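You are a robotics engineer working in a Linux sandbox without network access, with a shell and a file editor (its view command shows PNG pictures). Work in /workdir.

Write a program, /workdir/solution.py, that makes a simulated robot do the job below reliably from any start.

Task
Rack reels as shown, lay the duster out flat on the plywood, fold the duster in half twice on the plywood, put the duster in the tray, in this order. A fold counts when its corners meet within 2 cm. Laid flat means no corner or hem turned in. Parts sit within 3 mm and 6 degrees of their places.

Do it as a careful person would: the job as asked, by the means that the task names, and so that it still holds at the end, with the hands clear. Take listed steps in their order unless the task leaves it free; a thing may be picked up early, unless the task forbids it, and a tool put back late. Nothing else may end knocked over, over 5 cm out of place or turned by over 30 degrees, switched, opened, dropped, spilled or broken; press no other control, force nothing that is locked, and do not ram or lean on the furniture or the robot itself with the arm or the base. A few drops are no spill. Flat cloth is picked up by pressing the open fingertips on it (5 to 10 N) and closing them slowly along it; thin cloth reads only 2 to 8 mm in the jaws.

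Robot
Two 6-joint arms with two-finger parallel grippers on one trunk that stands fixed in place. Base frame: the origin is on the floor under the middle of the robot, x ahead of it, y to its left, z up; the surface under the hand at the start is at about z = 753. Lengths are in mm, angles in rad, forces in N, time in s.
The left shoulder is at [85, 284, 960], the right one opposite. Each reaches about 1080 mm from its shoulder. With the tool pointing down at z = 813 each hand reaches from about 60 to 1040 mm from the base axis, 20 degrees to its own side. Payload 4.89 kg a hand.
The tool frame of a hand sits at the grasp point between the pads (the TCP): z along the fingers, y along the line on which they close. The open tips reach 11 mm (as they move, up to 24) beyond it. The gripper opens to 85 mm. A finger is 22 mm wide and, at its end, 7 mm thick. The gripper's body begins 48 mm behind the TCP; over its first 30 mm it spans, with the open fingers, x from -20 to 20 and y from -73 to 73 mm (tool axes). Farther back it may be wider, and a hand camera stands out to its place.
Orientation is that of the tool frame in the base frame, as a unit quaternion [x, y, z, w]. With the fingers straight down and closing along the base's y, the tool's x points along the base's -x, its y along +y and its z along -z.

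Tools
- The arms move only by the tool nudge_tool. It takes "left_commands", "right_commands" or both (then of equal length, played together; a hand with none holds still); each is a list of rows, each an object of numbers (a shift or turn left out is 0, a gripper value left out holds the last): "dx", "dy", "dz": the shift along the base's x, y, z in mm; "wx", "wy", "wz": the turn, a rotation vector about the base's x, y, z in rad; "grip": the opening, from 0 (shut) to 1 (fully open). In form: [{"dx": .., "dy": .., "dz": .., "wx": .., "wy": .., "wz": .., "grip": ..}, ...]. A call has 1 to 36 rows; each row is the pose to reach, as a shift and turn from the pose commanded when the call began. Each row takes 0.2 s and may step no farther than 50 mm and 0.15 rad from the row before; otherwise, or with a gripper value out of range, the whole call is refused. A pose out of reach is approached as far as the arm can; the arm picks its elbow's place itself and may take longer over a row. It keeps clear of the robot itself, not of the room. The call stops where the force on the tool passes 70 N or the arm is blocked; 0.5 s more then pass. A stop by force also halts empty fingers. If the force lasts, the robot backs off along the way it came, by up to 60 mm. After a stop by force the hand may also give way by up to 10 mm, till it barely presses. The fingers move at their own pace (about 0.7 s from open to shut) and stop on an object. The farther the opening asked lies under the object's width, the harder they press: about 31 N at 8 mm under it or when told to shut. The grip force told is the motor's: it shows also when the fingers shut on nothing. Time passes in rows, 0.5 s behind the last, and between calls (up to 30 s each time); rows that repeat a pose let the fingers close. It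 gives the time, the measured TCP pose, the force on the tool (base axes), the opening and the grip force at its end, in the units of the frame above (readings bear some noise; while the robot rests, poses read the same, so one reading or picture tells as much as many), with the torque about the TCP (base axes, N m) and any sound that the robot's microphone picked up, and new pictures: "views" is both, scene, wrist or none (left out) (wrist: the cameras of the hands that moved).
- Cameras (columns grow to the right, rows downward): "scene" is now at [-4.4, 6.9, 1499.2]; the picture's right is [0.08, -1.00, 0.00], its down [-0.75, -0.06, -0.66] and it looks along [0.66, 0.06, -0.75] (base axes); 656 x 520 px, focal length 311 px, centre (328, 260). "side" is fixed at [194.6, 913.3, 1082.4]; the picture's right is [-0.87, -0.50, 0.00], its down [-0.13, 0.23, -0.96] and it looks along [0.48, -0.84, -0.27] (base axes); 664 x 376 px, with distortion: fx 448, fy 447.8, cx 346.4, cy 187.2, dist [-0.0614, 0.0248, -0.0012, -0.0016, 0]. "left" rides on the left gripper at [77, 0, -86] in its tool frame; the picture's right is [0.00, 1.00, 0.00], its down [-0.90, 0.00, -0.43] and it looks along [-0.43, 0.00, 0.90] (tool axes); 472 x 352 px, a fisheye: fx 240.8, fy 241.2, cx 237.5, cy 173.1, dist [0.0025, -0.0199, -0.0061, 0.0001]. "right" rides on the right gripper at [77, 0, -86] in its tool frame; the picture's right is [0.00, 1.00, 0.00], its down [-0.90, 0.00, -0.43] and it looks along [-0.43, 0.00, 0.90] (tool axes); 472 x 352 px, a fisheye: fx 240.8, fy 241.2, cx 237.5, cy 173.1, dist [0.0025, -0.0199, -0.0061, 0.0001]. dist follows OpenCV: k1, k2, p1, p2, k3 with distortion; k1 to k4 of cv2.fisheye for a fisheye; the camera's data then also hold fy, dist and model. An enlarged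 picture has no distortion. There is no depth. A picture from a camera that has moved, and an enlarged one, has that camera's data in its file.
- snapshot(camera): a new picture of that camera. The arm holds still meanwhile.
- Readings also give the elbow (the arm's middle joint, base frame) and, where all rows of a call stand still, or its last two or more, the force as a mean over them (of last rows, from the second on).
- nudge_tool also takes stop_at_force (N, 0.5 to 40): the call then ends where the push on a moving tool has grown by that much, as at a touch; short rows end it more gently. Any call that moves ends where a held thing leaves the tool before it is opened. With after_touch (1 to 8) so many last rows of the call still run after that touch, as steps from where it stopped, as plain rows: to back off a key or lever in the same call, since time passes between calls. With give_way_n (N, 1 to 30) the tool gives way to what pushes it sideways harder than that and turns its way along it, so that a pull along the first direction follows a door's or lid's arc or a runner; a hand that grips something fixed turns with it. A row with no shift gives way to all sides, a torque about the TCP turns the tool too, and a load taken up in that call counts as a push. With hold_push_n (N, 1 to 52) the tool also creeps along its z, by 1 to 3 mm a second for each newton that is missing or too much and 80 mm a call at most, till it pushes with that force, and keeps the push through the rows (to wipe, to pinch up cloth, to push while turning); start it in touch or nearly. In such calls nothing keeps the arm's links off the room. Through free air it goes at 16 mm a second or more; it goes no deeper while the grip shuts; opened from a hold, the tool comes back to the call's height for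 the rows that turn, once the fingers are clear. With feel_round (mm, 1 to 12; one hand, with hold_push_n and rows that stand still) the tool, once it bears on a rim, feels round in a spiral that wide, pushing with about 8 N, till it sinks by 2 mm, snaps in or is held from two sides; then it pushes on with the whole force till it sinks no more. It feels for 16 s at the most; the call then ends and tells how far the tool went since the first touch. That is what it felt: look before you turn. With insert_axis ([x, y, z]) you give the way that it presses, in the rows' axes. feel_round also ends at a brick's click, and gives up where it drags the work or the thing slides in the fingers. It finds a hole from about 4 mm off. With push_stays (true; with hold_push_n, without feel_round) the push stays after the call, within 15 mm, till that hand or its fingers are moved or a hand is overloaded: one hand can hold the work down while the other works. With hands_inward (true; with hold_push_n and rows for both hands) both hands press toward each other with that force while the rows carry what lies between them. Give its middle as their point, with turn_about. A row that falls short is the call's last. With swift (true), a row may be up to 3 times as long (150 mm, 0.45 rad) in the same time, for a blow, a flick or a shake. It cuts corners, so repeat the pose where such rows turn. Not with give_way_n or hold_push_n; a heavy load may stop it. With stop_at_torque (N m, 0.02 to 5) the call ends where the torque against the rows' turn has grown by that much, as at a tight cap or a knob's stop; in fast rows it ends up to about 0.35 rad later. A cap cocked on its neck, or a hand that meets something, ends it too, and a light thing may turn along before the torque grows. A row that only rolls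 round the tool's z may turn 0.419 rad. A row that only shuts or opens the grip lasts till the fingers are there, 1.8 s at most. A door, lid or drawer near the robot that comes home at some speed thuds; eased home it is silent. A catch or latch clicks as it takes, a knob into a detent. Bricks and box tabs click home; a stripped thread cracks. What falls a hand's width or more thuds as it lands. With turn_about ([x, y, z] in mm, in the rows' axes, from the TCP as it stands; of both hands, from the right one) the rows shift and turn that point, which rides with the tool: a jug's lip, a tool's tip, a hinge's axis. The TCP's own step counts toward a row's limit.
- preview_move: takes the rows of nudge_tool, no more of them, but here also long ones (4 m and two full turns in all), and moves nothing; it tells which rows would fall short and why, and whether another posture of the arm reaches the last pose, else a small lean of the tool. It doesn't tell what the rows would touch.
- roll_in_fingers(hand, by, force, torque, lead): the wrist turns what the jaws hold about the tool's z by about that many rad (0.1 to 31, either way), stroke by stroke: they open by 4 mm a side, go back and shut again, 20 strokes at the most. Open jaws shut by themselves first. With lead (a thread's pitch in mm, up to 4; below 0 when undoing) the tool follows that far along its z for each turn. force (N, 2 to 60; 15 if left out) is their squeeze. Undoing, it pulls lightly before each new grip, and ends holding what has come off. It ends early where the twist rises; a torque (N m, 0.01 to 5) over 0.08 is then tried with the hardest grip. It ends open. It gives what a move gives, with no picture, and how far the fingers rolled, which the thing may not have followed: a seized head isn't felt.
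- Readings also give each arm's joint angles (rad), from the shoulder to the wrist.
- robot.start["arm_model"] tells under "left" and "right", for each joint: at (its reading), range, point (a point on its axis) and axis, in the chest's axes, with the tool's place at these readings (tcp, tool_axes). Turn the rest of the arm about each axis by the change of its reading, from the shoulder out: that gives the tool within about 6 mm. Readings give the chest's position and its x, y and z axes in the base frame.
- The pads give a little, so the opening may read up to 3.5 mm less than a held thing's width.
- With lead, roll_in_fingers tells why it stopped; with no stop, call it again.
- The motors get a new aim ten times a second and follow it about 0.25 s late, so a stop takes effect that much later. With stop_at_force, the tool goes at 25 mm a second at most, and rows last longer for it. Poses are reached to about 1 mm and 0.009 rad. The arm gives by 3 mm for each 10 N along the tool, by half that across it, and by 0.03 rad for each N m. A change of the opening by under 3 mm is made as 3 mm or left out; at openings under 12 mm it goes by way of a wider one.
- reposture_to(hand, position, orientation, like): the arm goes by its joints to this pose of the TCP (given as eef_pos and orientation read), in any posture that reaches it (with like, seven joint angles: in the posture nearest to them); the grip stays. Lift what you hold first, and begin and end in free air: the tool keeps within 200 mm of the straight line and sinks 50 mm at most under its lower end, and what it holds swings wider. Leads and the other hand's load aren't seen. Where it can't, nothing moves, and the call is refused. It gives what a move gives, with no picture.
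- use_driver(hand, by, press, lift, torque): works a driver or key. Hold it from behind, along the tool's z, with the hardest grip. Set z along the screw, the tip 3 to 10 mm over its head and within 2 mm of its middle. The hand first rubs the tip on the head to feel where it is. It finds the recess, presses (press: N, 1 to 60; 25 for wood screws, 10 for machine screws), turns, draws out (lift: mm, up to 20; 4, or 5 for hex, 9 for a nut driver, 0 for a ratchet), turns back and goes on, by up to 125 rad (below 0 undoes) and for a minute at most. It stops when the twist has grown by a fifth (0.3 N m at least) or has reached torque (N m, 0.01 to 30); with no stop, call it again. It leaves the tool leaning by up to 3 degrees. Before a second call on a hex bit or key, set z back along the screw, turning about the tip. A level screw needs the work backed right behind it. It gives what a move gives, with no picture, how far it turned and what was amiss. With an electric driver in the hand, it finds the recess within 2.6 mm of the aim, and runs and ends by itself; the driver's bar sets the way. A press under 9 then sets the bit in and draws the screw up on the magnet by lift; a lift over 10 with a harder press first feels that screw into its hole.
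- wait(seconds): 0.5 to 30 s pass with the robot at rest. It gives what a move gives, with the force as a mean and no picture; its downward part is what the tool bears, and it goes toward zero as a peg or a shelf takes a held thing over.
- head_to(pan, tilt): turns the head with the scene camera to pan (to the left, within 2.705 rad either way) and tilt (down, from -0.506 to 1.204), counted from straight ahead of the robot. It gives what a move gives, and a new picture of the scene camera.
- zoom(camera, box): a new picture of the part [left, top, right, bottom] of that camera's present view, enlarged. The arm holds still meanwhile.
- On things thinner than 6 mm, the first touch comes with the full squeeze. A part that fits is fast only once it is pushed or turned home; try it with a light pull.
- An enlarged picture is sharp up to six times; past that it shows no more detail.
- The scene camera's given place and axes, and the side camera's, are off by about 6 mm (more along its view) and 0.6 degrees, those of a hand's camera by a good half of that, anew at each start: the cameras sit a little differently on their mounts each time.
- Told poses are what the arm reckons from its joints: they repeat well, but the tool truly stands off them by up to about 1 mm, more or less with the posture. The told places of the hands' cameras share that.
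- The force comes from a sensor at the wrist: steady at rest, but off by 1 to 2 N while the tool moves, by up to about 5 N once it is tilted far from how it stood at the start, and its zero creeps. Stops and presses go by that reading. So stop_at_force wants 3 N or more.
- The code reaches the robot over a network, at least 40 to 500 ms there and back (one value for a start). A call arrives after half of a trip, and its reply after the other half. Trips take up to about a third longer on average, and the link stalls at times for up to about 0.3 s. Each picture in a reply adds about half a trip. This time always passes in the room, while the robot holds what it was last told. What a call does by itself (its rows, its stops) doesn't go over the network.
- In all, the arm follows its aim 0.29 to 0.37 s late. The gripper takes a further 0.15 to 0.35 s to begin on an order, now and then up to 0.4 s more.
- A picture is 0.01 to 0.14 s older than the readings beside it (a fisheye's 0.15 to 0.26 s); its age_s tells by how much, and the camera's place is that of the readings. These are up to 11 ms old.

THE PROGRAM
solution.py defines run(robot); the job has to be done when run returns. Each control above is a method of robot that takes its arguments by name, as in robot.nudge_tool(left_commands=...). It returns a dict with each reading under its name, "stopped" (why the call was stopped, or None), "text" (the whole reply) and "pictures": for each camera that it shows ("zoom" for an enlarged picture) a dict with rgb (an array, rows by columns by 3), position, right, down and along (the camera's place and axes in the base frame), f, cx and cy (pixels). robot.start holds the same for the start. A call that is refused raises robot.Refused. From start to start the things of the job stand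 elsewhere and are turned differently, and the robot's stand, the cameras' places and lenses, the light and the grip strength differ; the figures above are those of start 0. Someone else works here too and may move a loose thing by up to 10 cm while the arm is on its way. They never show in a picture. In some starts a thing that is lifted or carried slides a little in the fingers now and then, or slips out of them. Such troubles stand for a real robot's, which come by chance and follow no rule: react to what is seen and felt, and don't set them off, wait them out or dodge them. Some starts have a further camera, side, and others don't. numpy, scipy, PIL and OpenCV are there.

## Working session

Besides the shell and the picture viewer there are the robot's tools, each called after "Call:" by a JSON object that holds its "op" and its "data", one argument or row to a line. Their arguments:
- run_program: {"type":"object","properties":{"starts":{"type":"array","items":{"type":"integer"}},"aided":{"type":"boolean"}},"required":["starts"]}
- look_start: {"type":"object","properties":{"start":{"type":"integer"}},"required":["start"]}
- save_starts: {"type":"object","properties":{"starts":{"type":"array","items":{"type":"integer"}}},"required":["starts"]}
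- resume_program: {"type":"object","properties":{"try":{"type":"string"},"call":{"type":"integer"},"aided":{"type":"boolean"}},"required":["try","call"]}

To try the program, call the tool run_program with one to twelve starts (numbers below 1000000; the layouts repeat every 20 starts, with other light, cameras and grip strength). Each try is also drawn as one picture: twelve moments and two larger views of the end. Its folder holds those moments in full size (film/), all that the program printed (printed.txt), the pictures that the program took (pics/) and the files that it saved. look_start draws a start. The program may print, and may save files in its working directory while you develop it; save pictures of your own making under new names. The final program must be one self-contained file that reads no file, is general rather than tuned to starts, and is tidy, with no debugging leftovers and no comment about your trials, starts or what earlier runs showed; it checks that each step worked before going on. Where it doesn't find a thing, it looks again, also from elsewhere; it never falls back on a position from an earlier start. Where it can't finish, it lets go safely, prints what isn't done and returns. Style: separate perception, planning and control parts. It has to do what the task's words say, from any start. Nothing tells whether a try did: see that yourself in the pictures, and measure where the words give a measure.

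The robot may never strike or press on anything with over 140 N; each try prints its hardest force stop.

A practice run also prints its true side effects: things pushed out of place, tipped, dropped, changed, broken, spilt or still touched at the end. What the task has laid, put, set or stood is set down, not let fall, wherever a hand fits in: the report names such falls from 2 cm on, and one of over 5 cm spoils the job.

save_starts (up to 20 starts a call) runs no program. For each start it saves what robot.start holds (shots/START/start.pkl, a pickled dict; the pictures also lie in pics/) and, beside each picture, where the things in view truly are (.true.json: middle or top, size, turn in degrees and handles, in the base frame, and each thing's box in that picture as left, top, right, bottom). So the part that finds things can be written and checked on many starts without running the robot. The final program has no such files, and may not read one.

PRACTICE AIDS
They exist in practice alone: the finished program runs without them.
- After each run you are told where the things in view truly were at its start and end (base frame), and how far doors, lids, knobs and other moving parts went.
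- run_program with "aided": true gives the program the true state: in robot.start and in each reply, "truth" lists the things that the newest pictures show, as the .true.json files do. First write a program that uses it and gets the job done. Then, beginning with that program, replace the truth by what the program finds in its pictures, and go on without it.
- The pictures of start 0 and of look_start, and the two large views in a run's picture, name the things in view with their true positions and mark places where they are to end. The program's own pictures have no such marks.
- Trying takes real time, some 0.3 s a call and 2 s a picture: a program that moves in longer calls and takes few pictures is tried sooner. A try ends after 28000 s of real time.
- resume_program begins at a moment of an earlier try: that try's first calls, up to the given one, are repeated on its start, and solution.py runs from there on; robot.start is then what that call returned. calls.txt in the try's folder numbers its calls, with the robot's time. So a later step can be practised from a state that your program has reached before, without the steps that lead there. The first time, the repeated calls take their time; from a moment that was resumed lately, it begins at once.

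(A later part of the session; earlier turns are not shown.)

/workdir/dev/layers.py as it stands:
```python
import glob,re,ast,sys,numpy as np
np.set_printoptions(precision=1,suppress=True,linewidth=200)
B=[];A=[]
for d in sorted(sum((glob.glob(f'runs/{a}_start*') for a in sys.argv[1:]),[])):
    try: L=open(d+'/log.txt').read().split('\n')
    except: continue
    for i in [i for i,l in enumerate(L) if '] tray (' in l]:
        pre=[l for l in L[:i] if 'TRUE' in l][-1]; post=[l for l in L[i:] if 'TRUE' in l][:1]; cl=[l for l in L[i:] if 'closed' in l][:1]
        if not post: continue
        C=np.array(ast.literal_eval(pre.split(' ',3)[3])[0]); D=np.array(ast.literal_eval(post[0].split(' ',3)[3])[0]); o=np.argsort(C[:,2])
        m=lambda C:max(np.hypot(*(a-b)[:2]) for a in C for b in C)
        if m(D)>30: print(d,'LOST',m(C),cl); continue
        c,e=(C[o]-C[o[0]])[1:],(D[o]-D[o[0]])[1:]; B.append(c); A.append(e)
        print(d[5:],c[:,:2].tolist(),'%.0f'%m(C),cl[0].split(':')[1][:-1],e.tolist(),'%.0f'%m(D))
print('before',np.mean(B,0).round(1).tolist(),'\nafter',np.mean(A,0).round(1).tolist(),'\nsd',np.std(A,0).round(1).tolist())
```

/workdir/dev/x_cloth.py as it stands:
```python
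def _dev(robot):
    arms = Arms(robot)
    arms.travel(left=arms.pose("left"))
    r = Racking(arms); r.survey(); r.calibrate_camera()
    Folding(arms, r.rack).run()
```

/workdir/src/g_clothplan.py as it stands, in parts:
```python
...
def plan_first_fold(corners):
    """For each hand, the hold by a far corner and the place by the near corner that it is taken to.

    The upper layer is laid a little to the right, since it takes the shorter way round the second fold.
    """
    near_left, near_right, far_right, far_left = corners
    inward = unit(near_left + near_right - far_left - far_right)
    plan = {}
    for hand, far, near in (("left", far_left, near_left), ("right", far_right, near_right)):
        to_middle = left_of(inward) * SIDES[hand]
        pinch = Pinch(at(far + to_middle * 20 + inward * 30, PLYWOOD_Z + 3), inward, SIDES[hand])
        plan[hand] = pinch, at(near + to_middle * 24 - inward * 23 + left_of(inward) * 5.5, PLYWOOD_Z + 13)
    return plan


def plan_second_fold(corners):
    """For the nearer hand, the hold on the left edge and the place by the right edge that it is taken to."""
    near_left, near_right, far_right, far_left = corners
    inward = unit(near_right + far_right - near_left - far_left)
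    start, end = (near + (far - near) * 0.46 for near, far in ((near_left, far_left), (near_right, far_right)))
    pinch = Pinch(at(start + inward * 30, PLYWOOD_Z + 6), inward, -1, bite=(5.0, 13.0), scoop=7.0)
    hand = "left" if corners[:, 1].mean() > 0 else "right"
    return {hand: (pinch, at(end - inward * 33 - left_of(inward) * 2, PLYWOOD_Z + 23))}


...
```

Call:
{"op": "resume_program", "data": {
  "try": "064_start77",
  "call": 48,
  "aided": true
}}

```text
start 77: the program ran to its end; ended at 168 s after 10 calls; force stops 0; side effects: none; picture: runs/067_start77/film.png
truly, at the start (base frame, mm): reel rack middle [837.0, 322.0, 795.0], turned 109.0 degrees; large red reel middle [720.0, 301.0, 762.0], turned -97.0 degrees; large green reel middle [508.0, 197.0, 762.0], turned -84.0 degrees; large blue reel middle [708.0, 380.0, 762.0], turned -90.0 degrees; medium red reel middle [610.0, 301.0, 762.0], turned -64.0 degrees; medium green reel middle [564.0, 420.0, 762.0], turned 102.0 degrees; medium blue reel middle [646.0, 226.0, 762.0], turned 2.0 degrees; small red reel middle [533.0, 307.0, 762.0], turned 29.0 degrees; small green reel middle [635.0, 410.0, 762.0], turned 102.0 degrees; small blue reel middle [584.0, 168.0, 762.0], turned -114.0 degrees; duster middle [682.0, -31.0, 770.0], its own corners [[636.0, 3.0, 756.0], [642.0, -105.0, 756.0], [764.0, -141.0, 758.0], [687.0, 111.0, 757.0]], 37% lying open; plywood top [705.0, -60.0, 753.0], turned -90.0 degrees; tray top [616.0, -411.0, 754.0], turned -92.0 degrees; tray middle [616.0, -411.0, 765.0], turned -92.0 degrees
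truly, at the end (base frame, mm): reel rack middle [837.0, 322.0, 795.0], turned 109.0 degrees; large red reel middle [720.0, 301.0, 762.0], turned -97.0 degrees; large green reel middle [508.0, 197.0, 762.0], turned -84.0 degrees; large blue reel middle [708.0, 380.0, 762.0], turned -90.0 degrees; medium red reel middle [610.0, 301.0, 762.0], turned -64.0 degrees; medium green reel middle [564.0, 420.0, 762.0], turned 102.0 degrees; medium blue reel middle [646.0, 226.0, 762.0], turned 2.0 degrees; small red reel middle [533.0, 307.0, 762.0], turned 29.0 degrees; small green reel middle [635.0, 410.0, 762.0], turned 102.0 degrees; small blue reel middle [584.0, 168.0, 762.0], turned -114.0 degrees; duster middle [598.0, -428.0, 766.0], its own corners [[529.0, -503.0, 779.0], [526.0, -502.0, 761.0], [528.0, -514.0, 768.0], [529.0, -514.0, 774.0]], 26% lying open; plywood top [705.0, -60.0, 753.0], turned -90.0 degrees; tray top [616.0, -411.0, 754.0], turned -92.0 degrees; tray middle [616.0, -411.0, 765.0], turned -92.0 degrees; plug middle [766.0, -545.0, 768.0], turned 67.0 degrees; wire coil middle [828.0, -548.0, 800.0], turned -83.0 degrees
RESULT {'drag': (0, -16), 'landing': ((160, 214, 0.0), (160, 154, 0.0), (115, 110, 0.0), (52, 54, 0.0), (8, 14, -0.3), (0, 0, -0.55))} gap 8.4 [[2, -12, 7], [3, -12, 13], [3, -1, 18]] max 12.4 top 781.0
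```

```bash
cd /workdir && sed -i 's/near + to_middle \* 24 - inward \* 23 + left_of(inward) \* 5.5/near + to_middle * 24 - inward * 21 + left_of(inward) * 5/; s/end - inward \* 33 - left_of(inward) \* 2,/end - inward * 34 - left_of(inward) * 4.5,/' src/g_clothplan.py && diff src/g_clothplan.py dev/src_v4/g_clothplan.py; dev/build.sh x_cloth.py
```

```text
156c156
<         plan[hand] = pinch, at(near + to_middle * 24 - inward * 21 + left_of(inward) * 5, PLYWOOD_Z + 13)
---
>         plan[hand] = pinch, at(near + to_middle * 24 - inward * 27 + left_of(inward) * 5.5, PLYWOOD_Z + 13)
167c167
<     return {hand: (pinch, at(end - inward * 34 - left_of(inward) * 4.5, PLYWOOD_Z + 23))}
---
>     return {hand: (pinch, at(end - inward * 33.5 - left_of(inward) * 4.5, PLYWOOD_Z + 23))}
177c177
<     depth = 42 + np.clip((lowest - loose_end) @ inward, 0, 12) + 3 * min(misses, 3)
---
>     depth = 40 + np.clip((lowest - loose_end) @ inward, 0, 12) + 3 * min(misses, 3)
1662 solution.py
```

Call:
{"op": "run_program", "data": {
  "starts": [60,61,62,63,64,65,66,67,68,69],
  "aided": true
}}

```text
start 60: the program ran to its end; ended at 159 s after 59 calls; force stops 0; side effects: none; picture: runs/068_start60/film.png
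truly, at the start (base frame, mm): reel rack middle [814.0, 391.0, 795.0], turned 85.0 degrees; large red reel middle [680.0, 369.0, 762.0], turned -77.0 degrees; large green reel middle [678.0, 286.0, 762.0], turned -169.0 degrees; large blue reel middle [671.0, 478.0, 762.0], turned -104.0 degrees; medium red reel middle [599.0, 299.0, 762.0], turned -101.0 degrees; medium green reel middle [498.0, 451.0, 762.0], turned -20.0 degrees; medium blue reel middle [556.0, 372.0, 762.0], turned 31.0 degrees; small red reel middle [507.0, 515.0, 762.0], turned 79.0 degrees; small green reel middle [595.0, 459.0, 762.0], turned 118.0 degrees; small blue reel middle [480.0, 328.0, 762.0], turned -114.0 degrees; duster middle [712.0, 76.0, 771.0], its own corners [[668.0, 107.0, 756.0], [689.0, 0.0, 756.0], [818.0, -20.0, 758.0], [689.0, 205.0, 757.0]], 36% lying open; plywood top [655.0, 40.0, 753.0], turned -90.0 degrees; tray top [578.0, -302.0, 754.0], turned -90.0 degrees; tray middle [578.0, -302.0, 765.0], turned -90.0 degrees
truly, at the end (base frame, mm): reel rack middle [814.0, 391.0, 795.0], turned 85.0 degrees; large red reel middle [680.0, 369.0, 762.0], turned -77.0 degrees; large green reel middle [678.0, 286.0, 762.0], turned -169.0 degrees; large blue reel middle [671.0, 478.0, 762.0], turned -104.0 degrees; medium red reel middle [599.0, 299.0, 762.0], turned -101.0 degrees; medium green reel middle [498.0, 451.0, 762.0], turned -20.0 degrees; medium blue reel middle [556.0, 372.0, 762.0], turned 31.0 degrees; small red reel middle [507.0, 515.0, 762.0], turned 79.0 degrees; small green reel middle [595.0, 459.0, 762.0], turned 118.0 degrees; small blue reel middle [480.0, 328.0, 762.0], turned -114.0 degrees; duster middle [567.0, -308.0, 766.0], its own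 corners [[486.0, -372.0, 776.0], [490.0, -380.0, 757.0], [491.0, -385.0, 763.0], [488.0, -385.0, 772.0]], 26% lying open; plywood top [655.0, 40.0, 753.0], turned -90.0 degrees; tray top [578.0, -302.0, 754.0], turned -90.0 degrees; tray middle [578.0, -302.0, 765.0], turned -90.0 degrees; plug middle [716.0, -445.0, 768.0], turned 67.0 degrees; wire coil middle [778.0, -448.0, 800.0], turned -83.0 degrees

start 61: the program ran to its end; ended at 159 s after 59 calls; force stops 0; side effects: none; picture: runs/068_start61/film.png
truly, at the start (base frame, mm): reel rack middle [816.0, 403.0, 795.0], turned -89.0 degrees; large red reel middle [711.0, 414.0, 762.0], turned -96.0 degrees; large green reel middle [688.0, 304.0, 762.0], turned -95.0 degrees; large blue reel middle [710.0, 508.0, 762.0], turned 17.0 degrees; medium red reel middle [590.0, 290.0, 762.0], turned 56.0 degrees; medium green reel middle [637.0, 400.0, 762.0], turned -84.0 degrees; medium blue reel middle [518.0, 312.0, 762.0], turned -92.0 degrees; small red reel middle [567.0, 420.0, 762.0], turned -157.0 degrees; small green reel middle [568.0, 528.0, 762.0], turned 112.0 degrees; small blue reel middle [462.0, 388.0, 762.0], turned -178.0 degrees; duster middle [661.0, -16.0, 770.0], its own corners [[626.0, 27.0, 756.0], [612.0, -80.0, 756.0], [713.0, -141.0, 757.0], [686.0, 120.0, 757.0]], 37% lying open; plywood top [655.0, 40.0, 753.0], turned -90.0 degrees; tray top [567.0, -339.0, 754.0], turned -87.0 degrees; tray middle [567.0, -339.0, 765.0], turned -87.0 degrees
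truly, at the end (base frame, mm): reel rack middle [816.0, 403.0, 795.0], turned -89.0 degrees; large red reel middle [711.0, 414.0, 762.0], turned -96.0 degrees; large green reel middle [688.0, 304.0, 762.0], turned -95.0 degrees; large blue reel middle [710.0, 508.0, 762.0], turned 17.0 degrees; medium red reel middle [590.0, 290.0, 762.0], turned 56.0 degrees; medium green reel middle [637.0, 400.0, 762.0], turned -84.0 degrees; medium blue reel middle [518.0, 312.0, 762.0], turned -92.0 degrees; small red reel middle [567.0, 420.0, 762.0], turned -157.0 degrees; small green reel middle [568.0, 528.0, 762.0], turned 112.0 degrees; small blue reel middle [462.0, 388.0, 762.0], turned -178.0 degrees; duster middle [563.0, -342.0, 766.0], its own corners [[491.0, -416.0, 774.0], [496.0, -420.0, 757.0], [498.0, -429.0, 762.0], [494.0, -428.0, 772.0]], 27% lying open; plywood top [655.0, 40.0, 753.0], turned -90.0 degrees; tray top [567.0, -339.0, 754.0], turned -87.0 degrees; tray middle [567.0, -339.0, 765.0], turned -87.0 degrees; plug middle [716.0, -445.0, 768.0], turned 67.0 degrees; wire coil middle [779.0, -448.0, 800.0], turned -83.0 degrees

start 62: the program ran to its end; ended at 165 s after 62 calls; force stops 0; side effects: none; picture: runs/068_start62/film.png
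truly, at the start (base frame, mm): reel rack middle [839.0, 442.0, 795.0], turned -86.0 degrees; large red reel middle [729.0, 441.0, 762.0], turned -90.0 degrees; large green reel middle [710.0, 355.0, 762.0], turned -88.0 degrees; large blue reel middle [729.0, 540.0, 762.0], turned -77.0 degrees; medium red reel middle [555.0, 321.0, 764.0], turned 141.0 degrees; medium green reel middle [610.0, 566.0, 762.0], turned -7.0 degrees; medium blue reel middle [619.0, 463.0, 762.0], turned -75.0 degrees; small red reel middle [537.0, 562.0, 762.0], turned -83.0 degrees; small green reel middle [538.0, 485.0, 762.0], turned 32.0 degrees; small blue reel middle [530.0, 390.0, 762.0], turned -67.0 degrees; duster middle [719.0, 55.0, 771.0], its own corners [[683.0, 93.0, 756.0], [662.0, -6.0, 756.0], [779.0, -77.0, 757.0], [744.0, 188.0, 757.0]], 37% lying open; plywood top [705.0, 90.0, 753.0], turned -90.0 degrees; tray top [628.0, -252.0, 754.0], turned -90.0 degrees; tray middle [628.0, -252.0, 765.0], turned -90.0 degrees
truly, at the end (base frame, mm): reel rack middle [839.0, 442.0, 795.0], turned -86.0 degrees; large red reel middle [729.0, 441.0, 762.0], turned -90.0 degrees; large green reel middle [710.0, 355.0, 762.0], turned -88.0 degrees; large blue reel middle [729.0, 540.0, 762.0], turned -77.0 degrees; medium red reel middle [555.0, 321.0, 764.0], turned 141.0 degrees; medium green reel middle [610.0, 566.0, 762.0], turned -7.0 degrees; medium blue reel middle [619.0, 463.0, 762.0], turned -75.0 degrees; small red reel middle [537.0, 562.0, 762.0], turned -83.0 degrees; small green reel middle [538.0, 485.0, 762.0], turned 32.0 degrees; small blue reel middle [530.0, 390.0, 762.0], turned -67.0 degrees; duster middle [620.0, -252.0, 765.0], its own corners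 [[546.0, -324.0, 776.0], [545.0, -323.0, 757.0], [549.0, -337.0, 760.0], [548.0, -334.0, 766.0]], 27% lying open; plywood top [705.0, 90.0, 753.0], turned -90.0 degrees; tray top [628.0, -252.0, 754.0], turned -90.0 degrees; tray middle [628.0, -252.0, 765.0], turned -90.0 degrees; plug middle [766.0, -395.0, 768.0], turned 67.0 degrees; wire coil middle [828.0, -398.0, 800.0], turned -83.0 degrees

start 63: the program ran to its end; ended at 143 s after 60 calls; force stops 0; side effects: none; picture: runs/068_start63/film.png
truly, at the start (base frame, mm): reel rack middle [793.0, 405.0, 795.0], turned -85.0 degrees; large red reel middle [680.0, 416.0, 762.0], turned -90.0 degrees; large green reel middle [680.0, 336.0, 762.0], turned -110.0 degrees; large blue reel middle [694.0, 507.0, 762.0], turned -13.0 degrees; medium red reel middle [494.0, 350.0, 762.0], turned -160.0 degrees; medium green reel middle [560.0, 564.0, 762.0], turned 139.0 degrees; medium blue reel middle [588.0, 357.0, 762.0], turned 129.0 degrees; small red reel middle [476.0, 526.0, 762.0], turned -122.0 degrees; small green reel middle [506.0, 456.0, 762.0], turned -148.0 degrees; small blue reel middle [569.0, 488.0, 762.0], turned -174.0 degrees; duster middle [689.0, 13.0, 770.0], its own corners [[655.0, 57.0, 756.0], [635.0, -48.0, 756.0], [732.0, -119.0, 757.0], [728.0, 149.0, 757.0]], 37% lying open; plywood top [655.0, 40.0, 753.0], turned -90.0 degrees; tray top [569.0, -343.0, 754.0], turned -88.0 degrees; tray middle [569.0, -343.0, 765.0], turned -88.0 degrees
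truly, at the end (base frame, mm): reel rack middle [793.0, 405.0, 795.0], turned -85.0 degrees; large red reel middle [680.0, 416.0, 762.0], turned -90.0 degrees; large green reel middle [680.0, 336.0, 762.0], turned -110.0 degrees; large blue reel middle [694.0, 507.0, 762.0], turned -13.0 degrees; medium red reel middle [494.0, 350.0, 762.0], turned -160.0 degrees; medium green reel middle [560.0, 564.0, 762.0], turned 139.0 degrees; medium blue reel middle [588.0, 357.0, 762.0], turned 129.0 degrees; small red reel middle [476.0, 526.0, 762.0], turned -122.0 degrees; small green reel middle [506.0, 456.0, 762.0], turned -148.0 degrees; small blue reel middle [569.0, 488.0, 762.0], turned -174.0 degrees; duster middle [564.0, -346.0, 765.0], its own corners [[491.0, -418.0, 776.0], [492.0, -424.0, 757.0], [494.0, -430.0, 764.0], [492.0, -430.0, 773.0]], 26% lying open; plywood top [655.0, 40.0, 753.0], turned -90.0 degrees; tray top [569.0, -343.0, 754.0], turned -88.0 degrees; tray middle [569.0, -343.0, 765.0], turned -88.0 degrees; plug middle [716.0, -445.0, 768.0], turned 67.0 degrees; wire coil middle [778.0, -448.0, 800.0], turned -83.0 degrees

start 64: the program ran to its end; ended at 151 s after 58 calls; force stops 0; side effects: none; picture: runs/068_start64/film.png
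truly, at the start (base frame, mm): reel rack middle [755.0, 445.0, 795.0], turned -90.0 degrees; large red reel middle [606.0, 436.0, 762.0], turned 66.0 degrees; large green reel middle [855.0, 474.0, 762.0], turned -68.0 degrees; large blue reel middle [650.0, 568.0, 762.0], turned -104.0 degrees; medium red reel middle [604.0, 357.0, 762.0], turned -105.0 degrees; medium green reel middle [569.0, 532.0, 762.0], turned -92.0 degrees; medium blue reel middle [501.0, 456.0, 762.0], turned -111.0 degrees; small red reel middle [576.0, 594.0, 762.0], turned -161.0 degrees; small green reel middle [491.0, 350.0, 762.0], turned -130.0 degrees; small blue reel middle [513.0, 576.0, 762.0], turned 89.0 degrees; duster middle [703.0, 48.0, 771.0], its own corners [[658.0, 71.0, 756.0], [674.0, -30.0, 756.0], [806.0, -53.0, 756.0], [679.0, 180.0, 757.0]], 37% lying open; plywood top [655.0, 90.0, 753.0], turned -90.0 degrees; tray top [566.0, -268.0, 754.0], turned -90.0 degrees; tray middle [566.0, -268.0, 765.0], turned -90.0 degrees
truly, at the end (base frame, mm): reel rack middle [755.0, 445.0, 795.0], turned -90.0 degrees; large red reel middle [606.0, 436.0, 762.0], turned 66.0 degrees; large green reel middle [855.0, 474.0, 762.0], turned -68.0 degrees; large blue reel middle [650.0, 568.0, 762.0], turned -104.0 degrees; medium red reel middle [604.0, 357.0, 762.0], turned -105.0 degrees; medium green reel middle [569.0, 532.0, 762.0], turned -92.0 degrees; medium blue reel middle [501.0, 456.0, 762.0], turned -111.0 degrees; small red reel middle [576.0, 594.0, 762.0], turned -161.0 degrees; small green reel middle [491.0, 350.0, 762.0], turned -130.0 degrees; small blue reel middle [513.0, 576.0, 762.0], turned 89.0 degrees; duster middle [561.0, -271.0, 766.0],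 its own corners [[485.0, -341.0, 776.0], [488.0, -342.0, 757.0], [490.0, -355.0, 762.0], [486.0, -353.0, 771.0]], 26% lying open; plywood top [655.0, 90.0, 753.0], turned -90.0 degrees; tray top [566.0, -268.0, 754.0], turned -90.0 degrees; tray middle [566.0, -268.0, 765.0], turned -90.0 degrees; plug middle [716.0, -395.0, 768.0], turned 67.0 degrees; wire coil middle [778.0, -398.0, 800.0], turned -83.0 degrees

start 65: the program ran to its end; ended at 150 s after 61 calls; force stops 0; side effects: none; picture: runs/068_start65/film.png
truly, at the start (base frame, mm): reel rack middle [753.0, 402.0, 795.0], turned -94.0 degrees; large red reel middle [641.0, 426.0, 762.0], turned -72.0 degrees; large green reel middle [620.0, 327.0, 762.0], turned -79.0 degrees; large blue reel middle [634.0, 522.0, 762.0], turned 55.0 degrees; medium red reel middle [510.0, 314.0, 762.0], turned -3.0 degrees; medium green reel middle [451.0, 465.0, 762.0], turned -84.0 degrees; medium blue reel middle [433.0, 535.0, 762.0], turned 21.0 degrees; small red reel middle [530.0, 420.0, 762.0], turned -31.0 degrees; small green reel middle [530.0, 482.0, 762.0], turned 163.0 degrees; small blue reel middle [440.0, 363.0, 762.0], turned -61.0 degrees; duster middle [650.0, 16.0, 770.0], its own corners [[617.0, 61.0, 756.0], [594.0, -44.0, 756.0], [702.0, -116.0, 757.0], [686.0, 147.0, 758.0]], 38% lying open; plywood top [605.0, 40.0, 753.0], turned -90.0 degrees; tray top [522.0, -309.0, 754.0], turned -87.0 degrees; tray middle [522.0, -309.0, 765.0], turned -87.0 degrees; shard middle [758.0, -326.0, 757.0], turned 147.0 degrees; shard middle [733.0, -366.0, 754.0], turned 168.0 degrees
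truly, at the end (base frame, mm): reel rack middle [753.0, 402.0, 795.0], turned -94.0 degrees; large red reel middle [641.0, 426.0, 762.0], turned -72.0 degrees; large green reel middle [620.0, 327.0, 762.0], turned -79.0 degrees; large blue reel middle [634.0, 522.0, 762.0], turned 55.0 degrees; medium red reel middle [510.0, 314.0, 762.0], turned -3.0 degrees; medium green reel middle [451.0, 465.0, 762.0], turned -84.0 degrees; medium blue reel middle [433.0, 535.0, 762.0], turned 21.0 degrees; small red reel middle [530.0, 420.0, 762.0], turned -31.0 degrees; small green reel middle [530.0, 482.0, 762.0], turned 163.0 degrees; small blue reel middle [440.0, 363.0, 762.0], turned -61.0 degrees; duster middle [509.0, -306.0, 766.0], its own corners [[441.0, -384.0, 775.0], [437.0, -383.0, 758.0], [442.0, -391.0, 762.0], [443.0, -393.0, 768.0]], 26% lying open; plywood top [605.0, 40.0, 753.0], turned -90.0 degrees; tray top [522.0, -309.0, 754.0], turned -87.0 degrees; tray middle [522.0, -309.0, 765.0], turned -87.0 degrees; plug middle [666.0, -445.0, 768.0], turned 67.0 degrees; wire coil middle [728.0, -448.0, 800.0], turned -83.0 degrees

start 66: the program ran to its end; ended at 164 s after 67 calls; force stops 0; side effects: none; picture: runs/068_start66/film.png
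truly, at the start (base frame, mm): reel rack middle [810.0, 194.0, 797.0], turned -98.0 degrees; large red reel middle [445.0, 281.0, 762.0], turned -31.0 degrees; large green reel middle [642.0, 168.0, 762.0], turned -92.0 degrees; large blue reel middle [598.0, 355.0, 762.0], turned 10.0 degrees; medium red reel middle [545.0, 127.0, 762.0], turned -144.0 degrees; medium green reel middle [692.0, 265.0, 762.0], turned 172.0 degrees; medium blue reel middle [545.0, 236.0, 762.0], turned -143.0 degrees; small red reel middle [490.0, 390.0, 762.0], turned 52.0 degrees; small green reel middle [724.0, 378.0, 762.0], turned -28.0 degrees; small blue reel middle [460.0, 171.0, 762.0], turned -57.0 degrees; duster middle [751.0, -142.0, 771.0], its own corners [[703.0, -99.0, 756.0], [703.0, -211.0, 756.0], [808.0, -257.0, 758.0], [763.0, -2.0, 762.0]], 36% lying open; plywood top [655.0, -110.0, 753.0], turned -90.0 degrees; tray top [578.0, -452.0, 754.0], turned -90.0 degrees; tray middle [578.0, -452.0, 765.0], turned -90.0 degrees; leaflet middle [986.0, 159.0, 883.0], turned -89.0 degrees; shard middle [808.0, -476.0, 757.0], turned 147.0 degrees
truly, at the end (base frame, mm): reel rack middle [810.0, 194.0, 797.0], turned -98.0 degrees; large red reel middle [445.0, 281.0, 762.0], turned -31.0 degrees; large green reel middle [642.0, 168.0, 762.0], turned -92.0 degrees; large blue reel middle [598.0, 355.0, 762.0], turned 10.0 degrees; medium red reel middle [545.0, 127.0, 762.0], turned -144.0 degrees; medium green reel middle [692.0, 265.0, 762.0], turned 172.0 degrees; medium blue reel middle [545.0, 236.0, 762.0], turned -143.0 degrees; small red reel middle [490.0, 390.0, 762.0], turned 52.0 degrees; small green reel middle [724.0, 378.0, 762.0], turned -28.0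 degrees; small blue reel middle [460.0, 171.0, 762.0], turned -57.0 degrees; duster middle [566.0, -459.0, 765.0], its own corners [[486.0, -523.0, 775.0], [487.0, -527.0, 757.0], [488.0, -536.0, 761.0], [486.0, -533.0, 767.0]], 26% lying open; plywood top [655.0, -110.0, 753.0], turned -90.0 degrees; tray top [578.0, -452.0, 754.0], turned -90.0 degrees; tray middle [578.0, -452.0, 765.0], turned -90.0 degrees; plug middle [716.0, -595.0, 768.0], turned 67.0 degrees; wire coil middle [778.0, -598.0, 800.0], turned -83.0 degrees

start 67: the program ran to its end; ended at 171 s after 58 calls; force stops 0; side effects: none; picture: runs/068_start67/film.png
truly, at the start (base frame, mm): reel rack middle [743.0, 297.0, 795.0], turned 88.0 degrees; large red reel middle [625.0, 305.0, 762.0], turned -119.0 degrees; large green reel middle [584.0, 200.0, 762.0], turned -57.0 degrees; large blue reel middle [636.0, 417.0, 762.0], turned -7.0 degrees; medium red reel middle [472.0, 404.0, 762.0], turned -54.0 degrees; medium green reel middle [543.0, 439.0, 762.0], turned -96.0 degrees; medium blue reel middle [841.0, 285.0, 762.0], turned 47.0 degrees; small red reel middle [550.0, 315.0, 762.0], turned -114.0 degrees; small green reel middle [485.0, 244.0, 762.0], turned 23.0 degrees; small blue reel middle [494.0, 167.0, 763.0], turned -39.0 degrees; duster middle [711.0, -9.0, 771.0], its own corners [[673.0, 35.0, 756.0], [668.0, -77.0, 759.0], [769.0, -127.0, 757.0], [720.0, 129.0, 757.0]], 36% lying open; plywood top [655.0, -60.0, 753.0], turned -90.0 degrees; tray top [563.0, -404.0, 754.0], turned -88.0 degrees; leaflet middle [997.0, 193.0, 883.0], turned -90.0 degrees; tray middle [563.0, -404.0, 765.0], turned -88.0 degrees
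truly, at the end (base frame, mm): reel rack middle [743.0, 297.0, 795.0], turned 88.0 degrees; large red reel middle [625.0, 305.0, 762.0], turned -119.0 degrees; large green reel middle [584.0, 200.0, 762.0], turned -57.0 degrees; large blue reel middle [636.0, 417.0, 762.0], turned -7.0 degrees; medium red reel middle [472.0, 404.0, 762.0], turned -54.0 degrees; medium green reel middle [543.0, 439.0, 762.0], turned -96.0 degrees; medium blue reel middle [841.0, 285.0, 762.0], turned 47.0 degrees; small red reel middle [550.0, 315.0, 762.0], turned -114.0 degrees; small green reel middle [485.0, 244.0, 762.0], turned 23.0 degrees; small blue reel middle [494.0, 167.0, 763.0], turned -39.0 degrees; duster middle [550.0, -404.0, 765.0], its own corners [[478.0, -479.0, 776.0], [478.0, -479.0, 758.0], [482.0, -491.0, 761.0], [482.0, -491.0, 768.0]], 26% lying open; plywood top [655.0, -60.0, 753.0], turned -90.0 degrees; tray top [563.0, -404.0, 754.0], turned -88.0 degrees; tray middle [563.0, -404.0, 765.0], turned -88.0 degrees; plug middle [716.0, -545.0, 768.0], turned 67.0 degrees; wire coil middle [778.0, -548.0, 800.0], turned -83.0 degrees

start 68: the program ran to its end; ended at 172 s after 59 calls; force stops 0; side effects: none; picture: runs/068_start68/film.png
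truly, at the start (base frame, mm): reel rack middle [699.0, 345.0, 795.0], turned 69.0 degrees; large red reel middle [485.0, 346.0, 762.0], turned 70.0 degrees; large green reel middle [544.0, 249.0, 762.0], turned -93.0 degrees; large blue reel middle [568.0, 444.0, 762.0], turned -81.0 degrees; medium red reel middle [472.0, 254.0, 762.0], turned -87.0 degrees; medium green reel middle [472.0, 451.0, 762.0], turned -14.0 degrees; medium blue reel middle [360.0, 450.0, 762.0], turned -10.0 degrees; small red reel middle [375.0, 268.0, 762.0], turned -126.0 degrees; small green reel middle [412.0, 345.0, 762.0], turned -106.0 degrees; small blue reel middle [353.0, 378.0, 762.0], turned -166.0 degrees; duster middle [558.0, -7.0, 771.0], its own corners [[507.0, 24.0, 756.0], [526.0, -88.0, 761.0], [656.0, -113.0, 757.0], [571.0, 138.0, 757.0]], 38% lying open; plywood top [555.0, -10.0, 753.0], turned -90.0 degrees; tray top [471.0, -384.0, 754.0], turned -89.0 degrees; shard middle [708.0, -376.0, 757.0], turned 147.0 degrees; tray middle [471.0, -384.0, 765.0], turned -89.0 degrees; shard middle [683.0, -416.0, 754.0], turned 168.0 degrees
truly, at the end (base frame, mm): reel rack middle [699.0, 345.0, 795.0], turned 69.0 degrees; large red reel middle [485.0, 346.0, 762.0], turned 70.0 degrees; large green reel middle [544.0, 249.0, 762.0], turned -93.0 degrees; large blue reel middle [568.0, 444.0, 762.0], turned -81.0 degrees; medium red reel middle [472.0, 254.0, 762.0], turned -87.0 degrees; medium green reel middle [472.0, 451.0, 762.0], turned -14.0 degrees; medium blue reel middle [360.0, 450.0, 762.0], turned -10.0 degrees; small red reel middle [375.0, 268.0, 762.0], turned -126.0 degrees; small green reel middle [412.0, 345.0, 762.0], turned -106.0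 degrees; small blue reel middle [353.0, 378.0, 762.0], turned -166.0 degrees; duster middle [463.0, -386.0, 765.0], its own corners [[390.0, -457.0, 774.0], [390.0, -455.0, 757.0], [389.0, -469.0, 759.0], [390.0, -468.0, 766.0]], 26% lying open; plywood top [555.0, -10.0, 753.0], turned -90.0 degrees; tray top [471.0, -384.0, 754.0], turned -89.0 degrees; tray middle [471.0, -384.0, 765.0], turned -89.0 degrees; plug middle [616.0, -495.0, 768.0], turned 67.0 degrees; wire coil middle [678.0, -498.0, 800.0], turned -83.0 degrees

start 69: the program ran to its end; ended at 146 s after 59 calls; force stops 0; side effects: none; picture: runs/068_start69/film.png
truly, at the start (base frame, mm): reel rack middle [771.0, 270.0, 795.0], turned 99.0 degrees; large red reel middle [666.0, 289.0, 762.0], turned -89.0 degrees; large green reel middle [630.0, 215.0, 762.0], turned -85.0 degrees; large blue reel middle [665.0, 391.0, 762.0], turned -104.0 degrees; medium red reel middle [551.0, 210.0, 762.0], turned -167.0 degrees; medium green reel middle [576.0, 380.0, 762.0], turned -90.0 degrees; medium blue reel middle [474.0, 438.0, 762.0], turned -160.0 degrees; small red reel middle [543.0, 441.0, 762.0], turned 73.0 degrees; small green reel middle [598.0, 285.0, 762.0], turned -49.0 degrees; small blue reel middle [485.0, 229.0, 762.0], turned -67.0 degrees; duster middle [637.0, -82.0, 771.0], its own corners [[573.0, -51.0, 756.0], [613.0, -161.0, 756.0], [718.0, -189.0, 756.0], [599.0, 39.0, 756.0]], 34% lying open; plywood top [655.0, -60.0, 753.0], turned -90.0 degrees; tray top [578.0, -402.0, 754.0], turned -90.0 degrees; tray middle [578.0, -402.0, 765.0], turned -90.0 degrees
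truly, at the end (base frame, mm): reel rack middle [771.0, 270.0, 795.0], turned 99.0 degrees; large red reel middle [666.0, 289.0, 762.0], turned -89.0 degrees; large green reel middle [630.0, 215.0, 762.0], turned -85.0 degrees; large blue reel middle [665.0, 391.0, 762.0], turned -104.0 degrees; medium red reel middle [551.0, 210.0, 762.0], turned -167.0 degrees; medium green reel middle [576.0, 380.0, 762.0], turned -90.0 degrees; medium blue reel middle [474.0, 438.0, 762.0], turned -160.0 degrees; small red reel middle [543.0, 441.0, 762.0], turned 73.0 degrees; small green reel middle [598.0, 285.0, 762.0], turned -49.0 degrees; small blue reel middle [485.0, 229.0, 762.0], turned -67.0 degrees; duster middle [578.0, -403.0, 766.0], its own corners [[500.0, -471.0, 776.0], [508.0, -478.0, 757.0], [509.0, -485.0, 762.0], [501.0, -483.0, 773.0]], 27% lying open; plywood top [655.0, -60.0, 753.0], turned -90.0 degrees; tray top [578.0, -402.0, 754.0], turned -90.0 degrees; tray middle [578.0, -402.0, 765.0], turned -90.0 degrees; plug middle [716.0, -545.0, 768.0], turned 67.0 degrees; wire coil middle [778.0, -548.0, 800.0], turned -83.0 degrees
```

```bash
cd /workdir && python3 dev/layers.py 068; python3 dev/pk.py 068
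```

```text
068_start60 [[-3, 0], [-5, -3], [-4, 11]] 14  7.5 [[1, -5, 6], [-2, -5, 15], [-4, 8, 19]] 14
068_start61 [[-1, -2], [-6, -4], [-4, 10]] 14  8.0 [[2, -9, 5], [-2, -8, 15], [-5, 4, 17]] 15
068_start62 [[3, -7], [-3, -6], [0, 4]] 11  8.4 [[4, -14, 3], [3, -11, 9], [1, -1, 19]] 15
068_start63 [[0, -2], [-5, -3], [-4, 10]] 13  8.4 [[2, -6, 7], [0, -6, 16], [-1, 6, 19]] 12
068_start64 [[2, -4], [-4, -2], [-1, 9]] 13  8.0 [[2, -13, 5], [-2, -11, 14], [-3, 1, 19]] 15
068_start65 [[0, -4], [-6, -12], [-4, -3]] 13  8.5 [[5, -8, 4], [6, -10, 10], [4, -1, 17]] 12
068_start66 [[0, -4], [-7, -5], [-3, 7]] 13  8.1 [[1, -9, 4], [-1, -6, 10], [-1, 4, 18]] 13
068_start67 [[0, -2], [-3, -4], [-2, 8]] 12  8.4 [[4, -12, 3], [4, -12, 10], [0, 0, 18]] 13
068_start68 [[0, -5], [-3, -7], [1, 5]] 13  8.3 [[-1, -14, 2], [0, -13, 9], [0, -2, 17]] 14
068_start69 [[-3, -1], [-8, -2], [-6, 13]] 15  7.6 [[1, -7, 5], [-7, -5, 16], [-8, 7, 19]] 17
before [[-0.2, -3.1, 5.9], [-5.0, -4.8, 12.6], [-2.7, 7.4, 17.5]] 
after [[2.1, -9.7, 4.4], [-0.1, -8.7, 12.4], [-1.7, 2.6, 18.2]] 
sd [[1.7, 3.2, 1.4], [3.5, 2.9, 2.9], [3.2, 3.5, 0.9]]
068_start60    gap 7.5 gf 41 | z 779.6>782.2 F 6>8 | along [-22, -24, -27, -17] across [-1, 1, 0, 9] z [6, 12, 19, 24] 14>14
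068_start69    gap 7.6 gf 37 | z 779.9>781.9 F 7>6 | along [-21, -24, -28, -16] across [-5, -4, -1, 8] z [6, 12, 19, 24] 15>17
068_start61    gap 8.0 gf 32 | z 779.2>781.8 F 6>5 | along [-25, -27, -32, -20] across [-4, -4, -2, 6] z [6, 12, 20, 23] 14>15
068_start64    gap 8.0 gf 38 | z 779.7>782.4 F 7>5 | along [-25, -27, -29, -19] across [-1, -5, 0, 6] z [6, 12, 19, 24] 13>15
068_start66    gap 8.1 gf 34 | z 779.2>783.1 F 6>8 | along [-24, -26, -32, -21] across [0, -2, 2, 7] z [6, 12, 17, 23] 13>13
068_start68    gap 8.3 gf 25 | z 779.9>782.0 F 6>6 | along [-22, -25, -29, -17] across [3, -1, 0, 6] z [6, 12, 17, 23] 13>14
068_start62    gap 8.4 gf 33 | z 780.1>783.4 F 6>6 | along [-22, -25, -28, -19] across [3, -4, 1, 6] z [6, 12, 18, 24] 11>15
068_start63    gap 8.4 gf 25 | z 779.9>782.5 F 9>6 | along [-20, -22, -26, -16] across [-1, -2, 0, 9] z [6, 12, 22, 24] 13>12
068_start67    gap 8.4 gf 26 | z 779.8>782.3 F 6>6 | along [-26, -27, -31, -22] across [1, 0, 0, 8] z [6, 12, 19, 24] 12>13
068_start65    gap 8.5 gf 33 | z 778.9>782.2 F 6>6 | along [-19, -22, -31, -24] across [5, 2, 1, 6] z [6, 11, 16, 22] 13>12
```

```bash
cd /workdir && sed -i 's/inward \* 21 + left_of(inward) \* 5,/inward * 21 + left_of(inward) * 5.5,/; s/end - inward \* 34 - left_of/end - inward * 33.5 - left_of/' src/g_clothplan.py && diff src/g_clothplan.py dev/src_v4/g_clothplan.py; dev/build.sh final; cp solution.py dev/final_v5.py; rm -rf dev/src_v5; cp -r src dev/src_v5; awk 'length>120' solution.py
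```

```text
156c156
<         plan[hand] = pinch, at(near + to_middle * 24 - inward * 21 + left_of(inward) * 5.5, PLYWOOD_Z + 13)
---
>         plan[hand] = pinch, at(near + to_middle * 24 - inward * 27 + left_of(inward) * 5.5, PLYWOOD_Z + 13)
177c177
<     depth = 42 + np.clip((lowest - loose_end) @ inward, 0, 12) + 3 * min(misses, 3)
---
>     depth = 40 + np.clip((lowest - loose_end) @ inward, 0, 12) + 3 * min(misses, 3)
1569 solution.py
```

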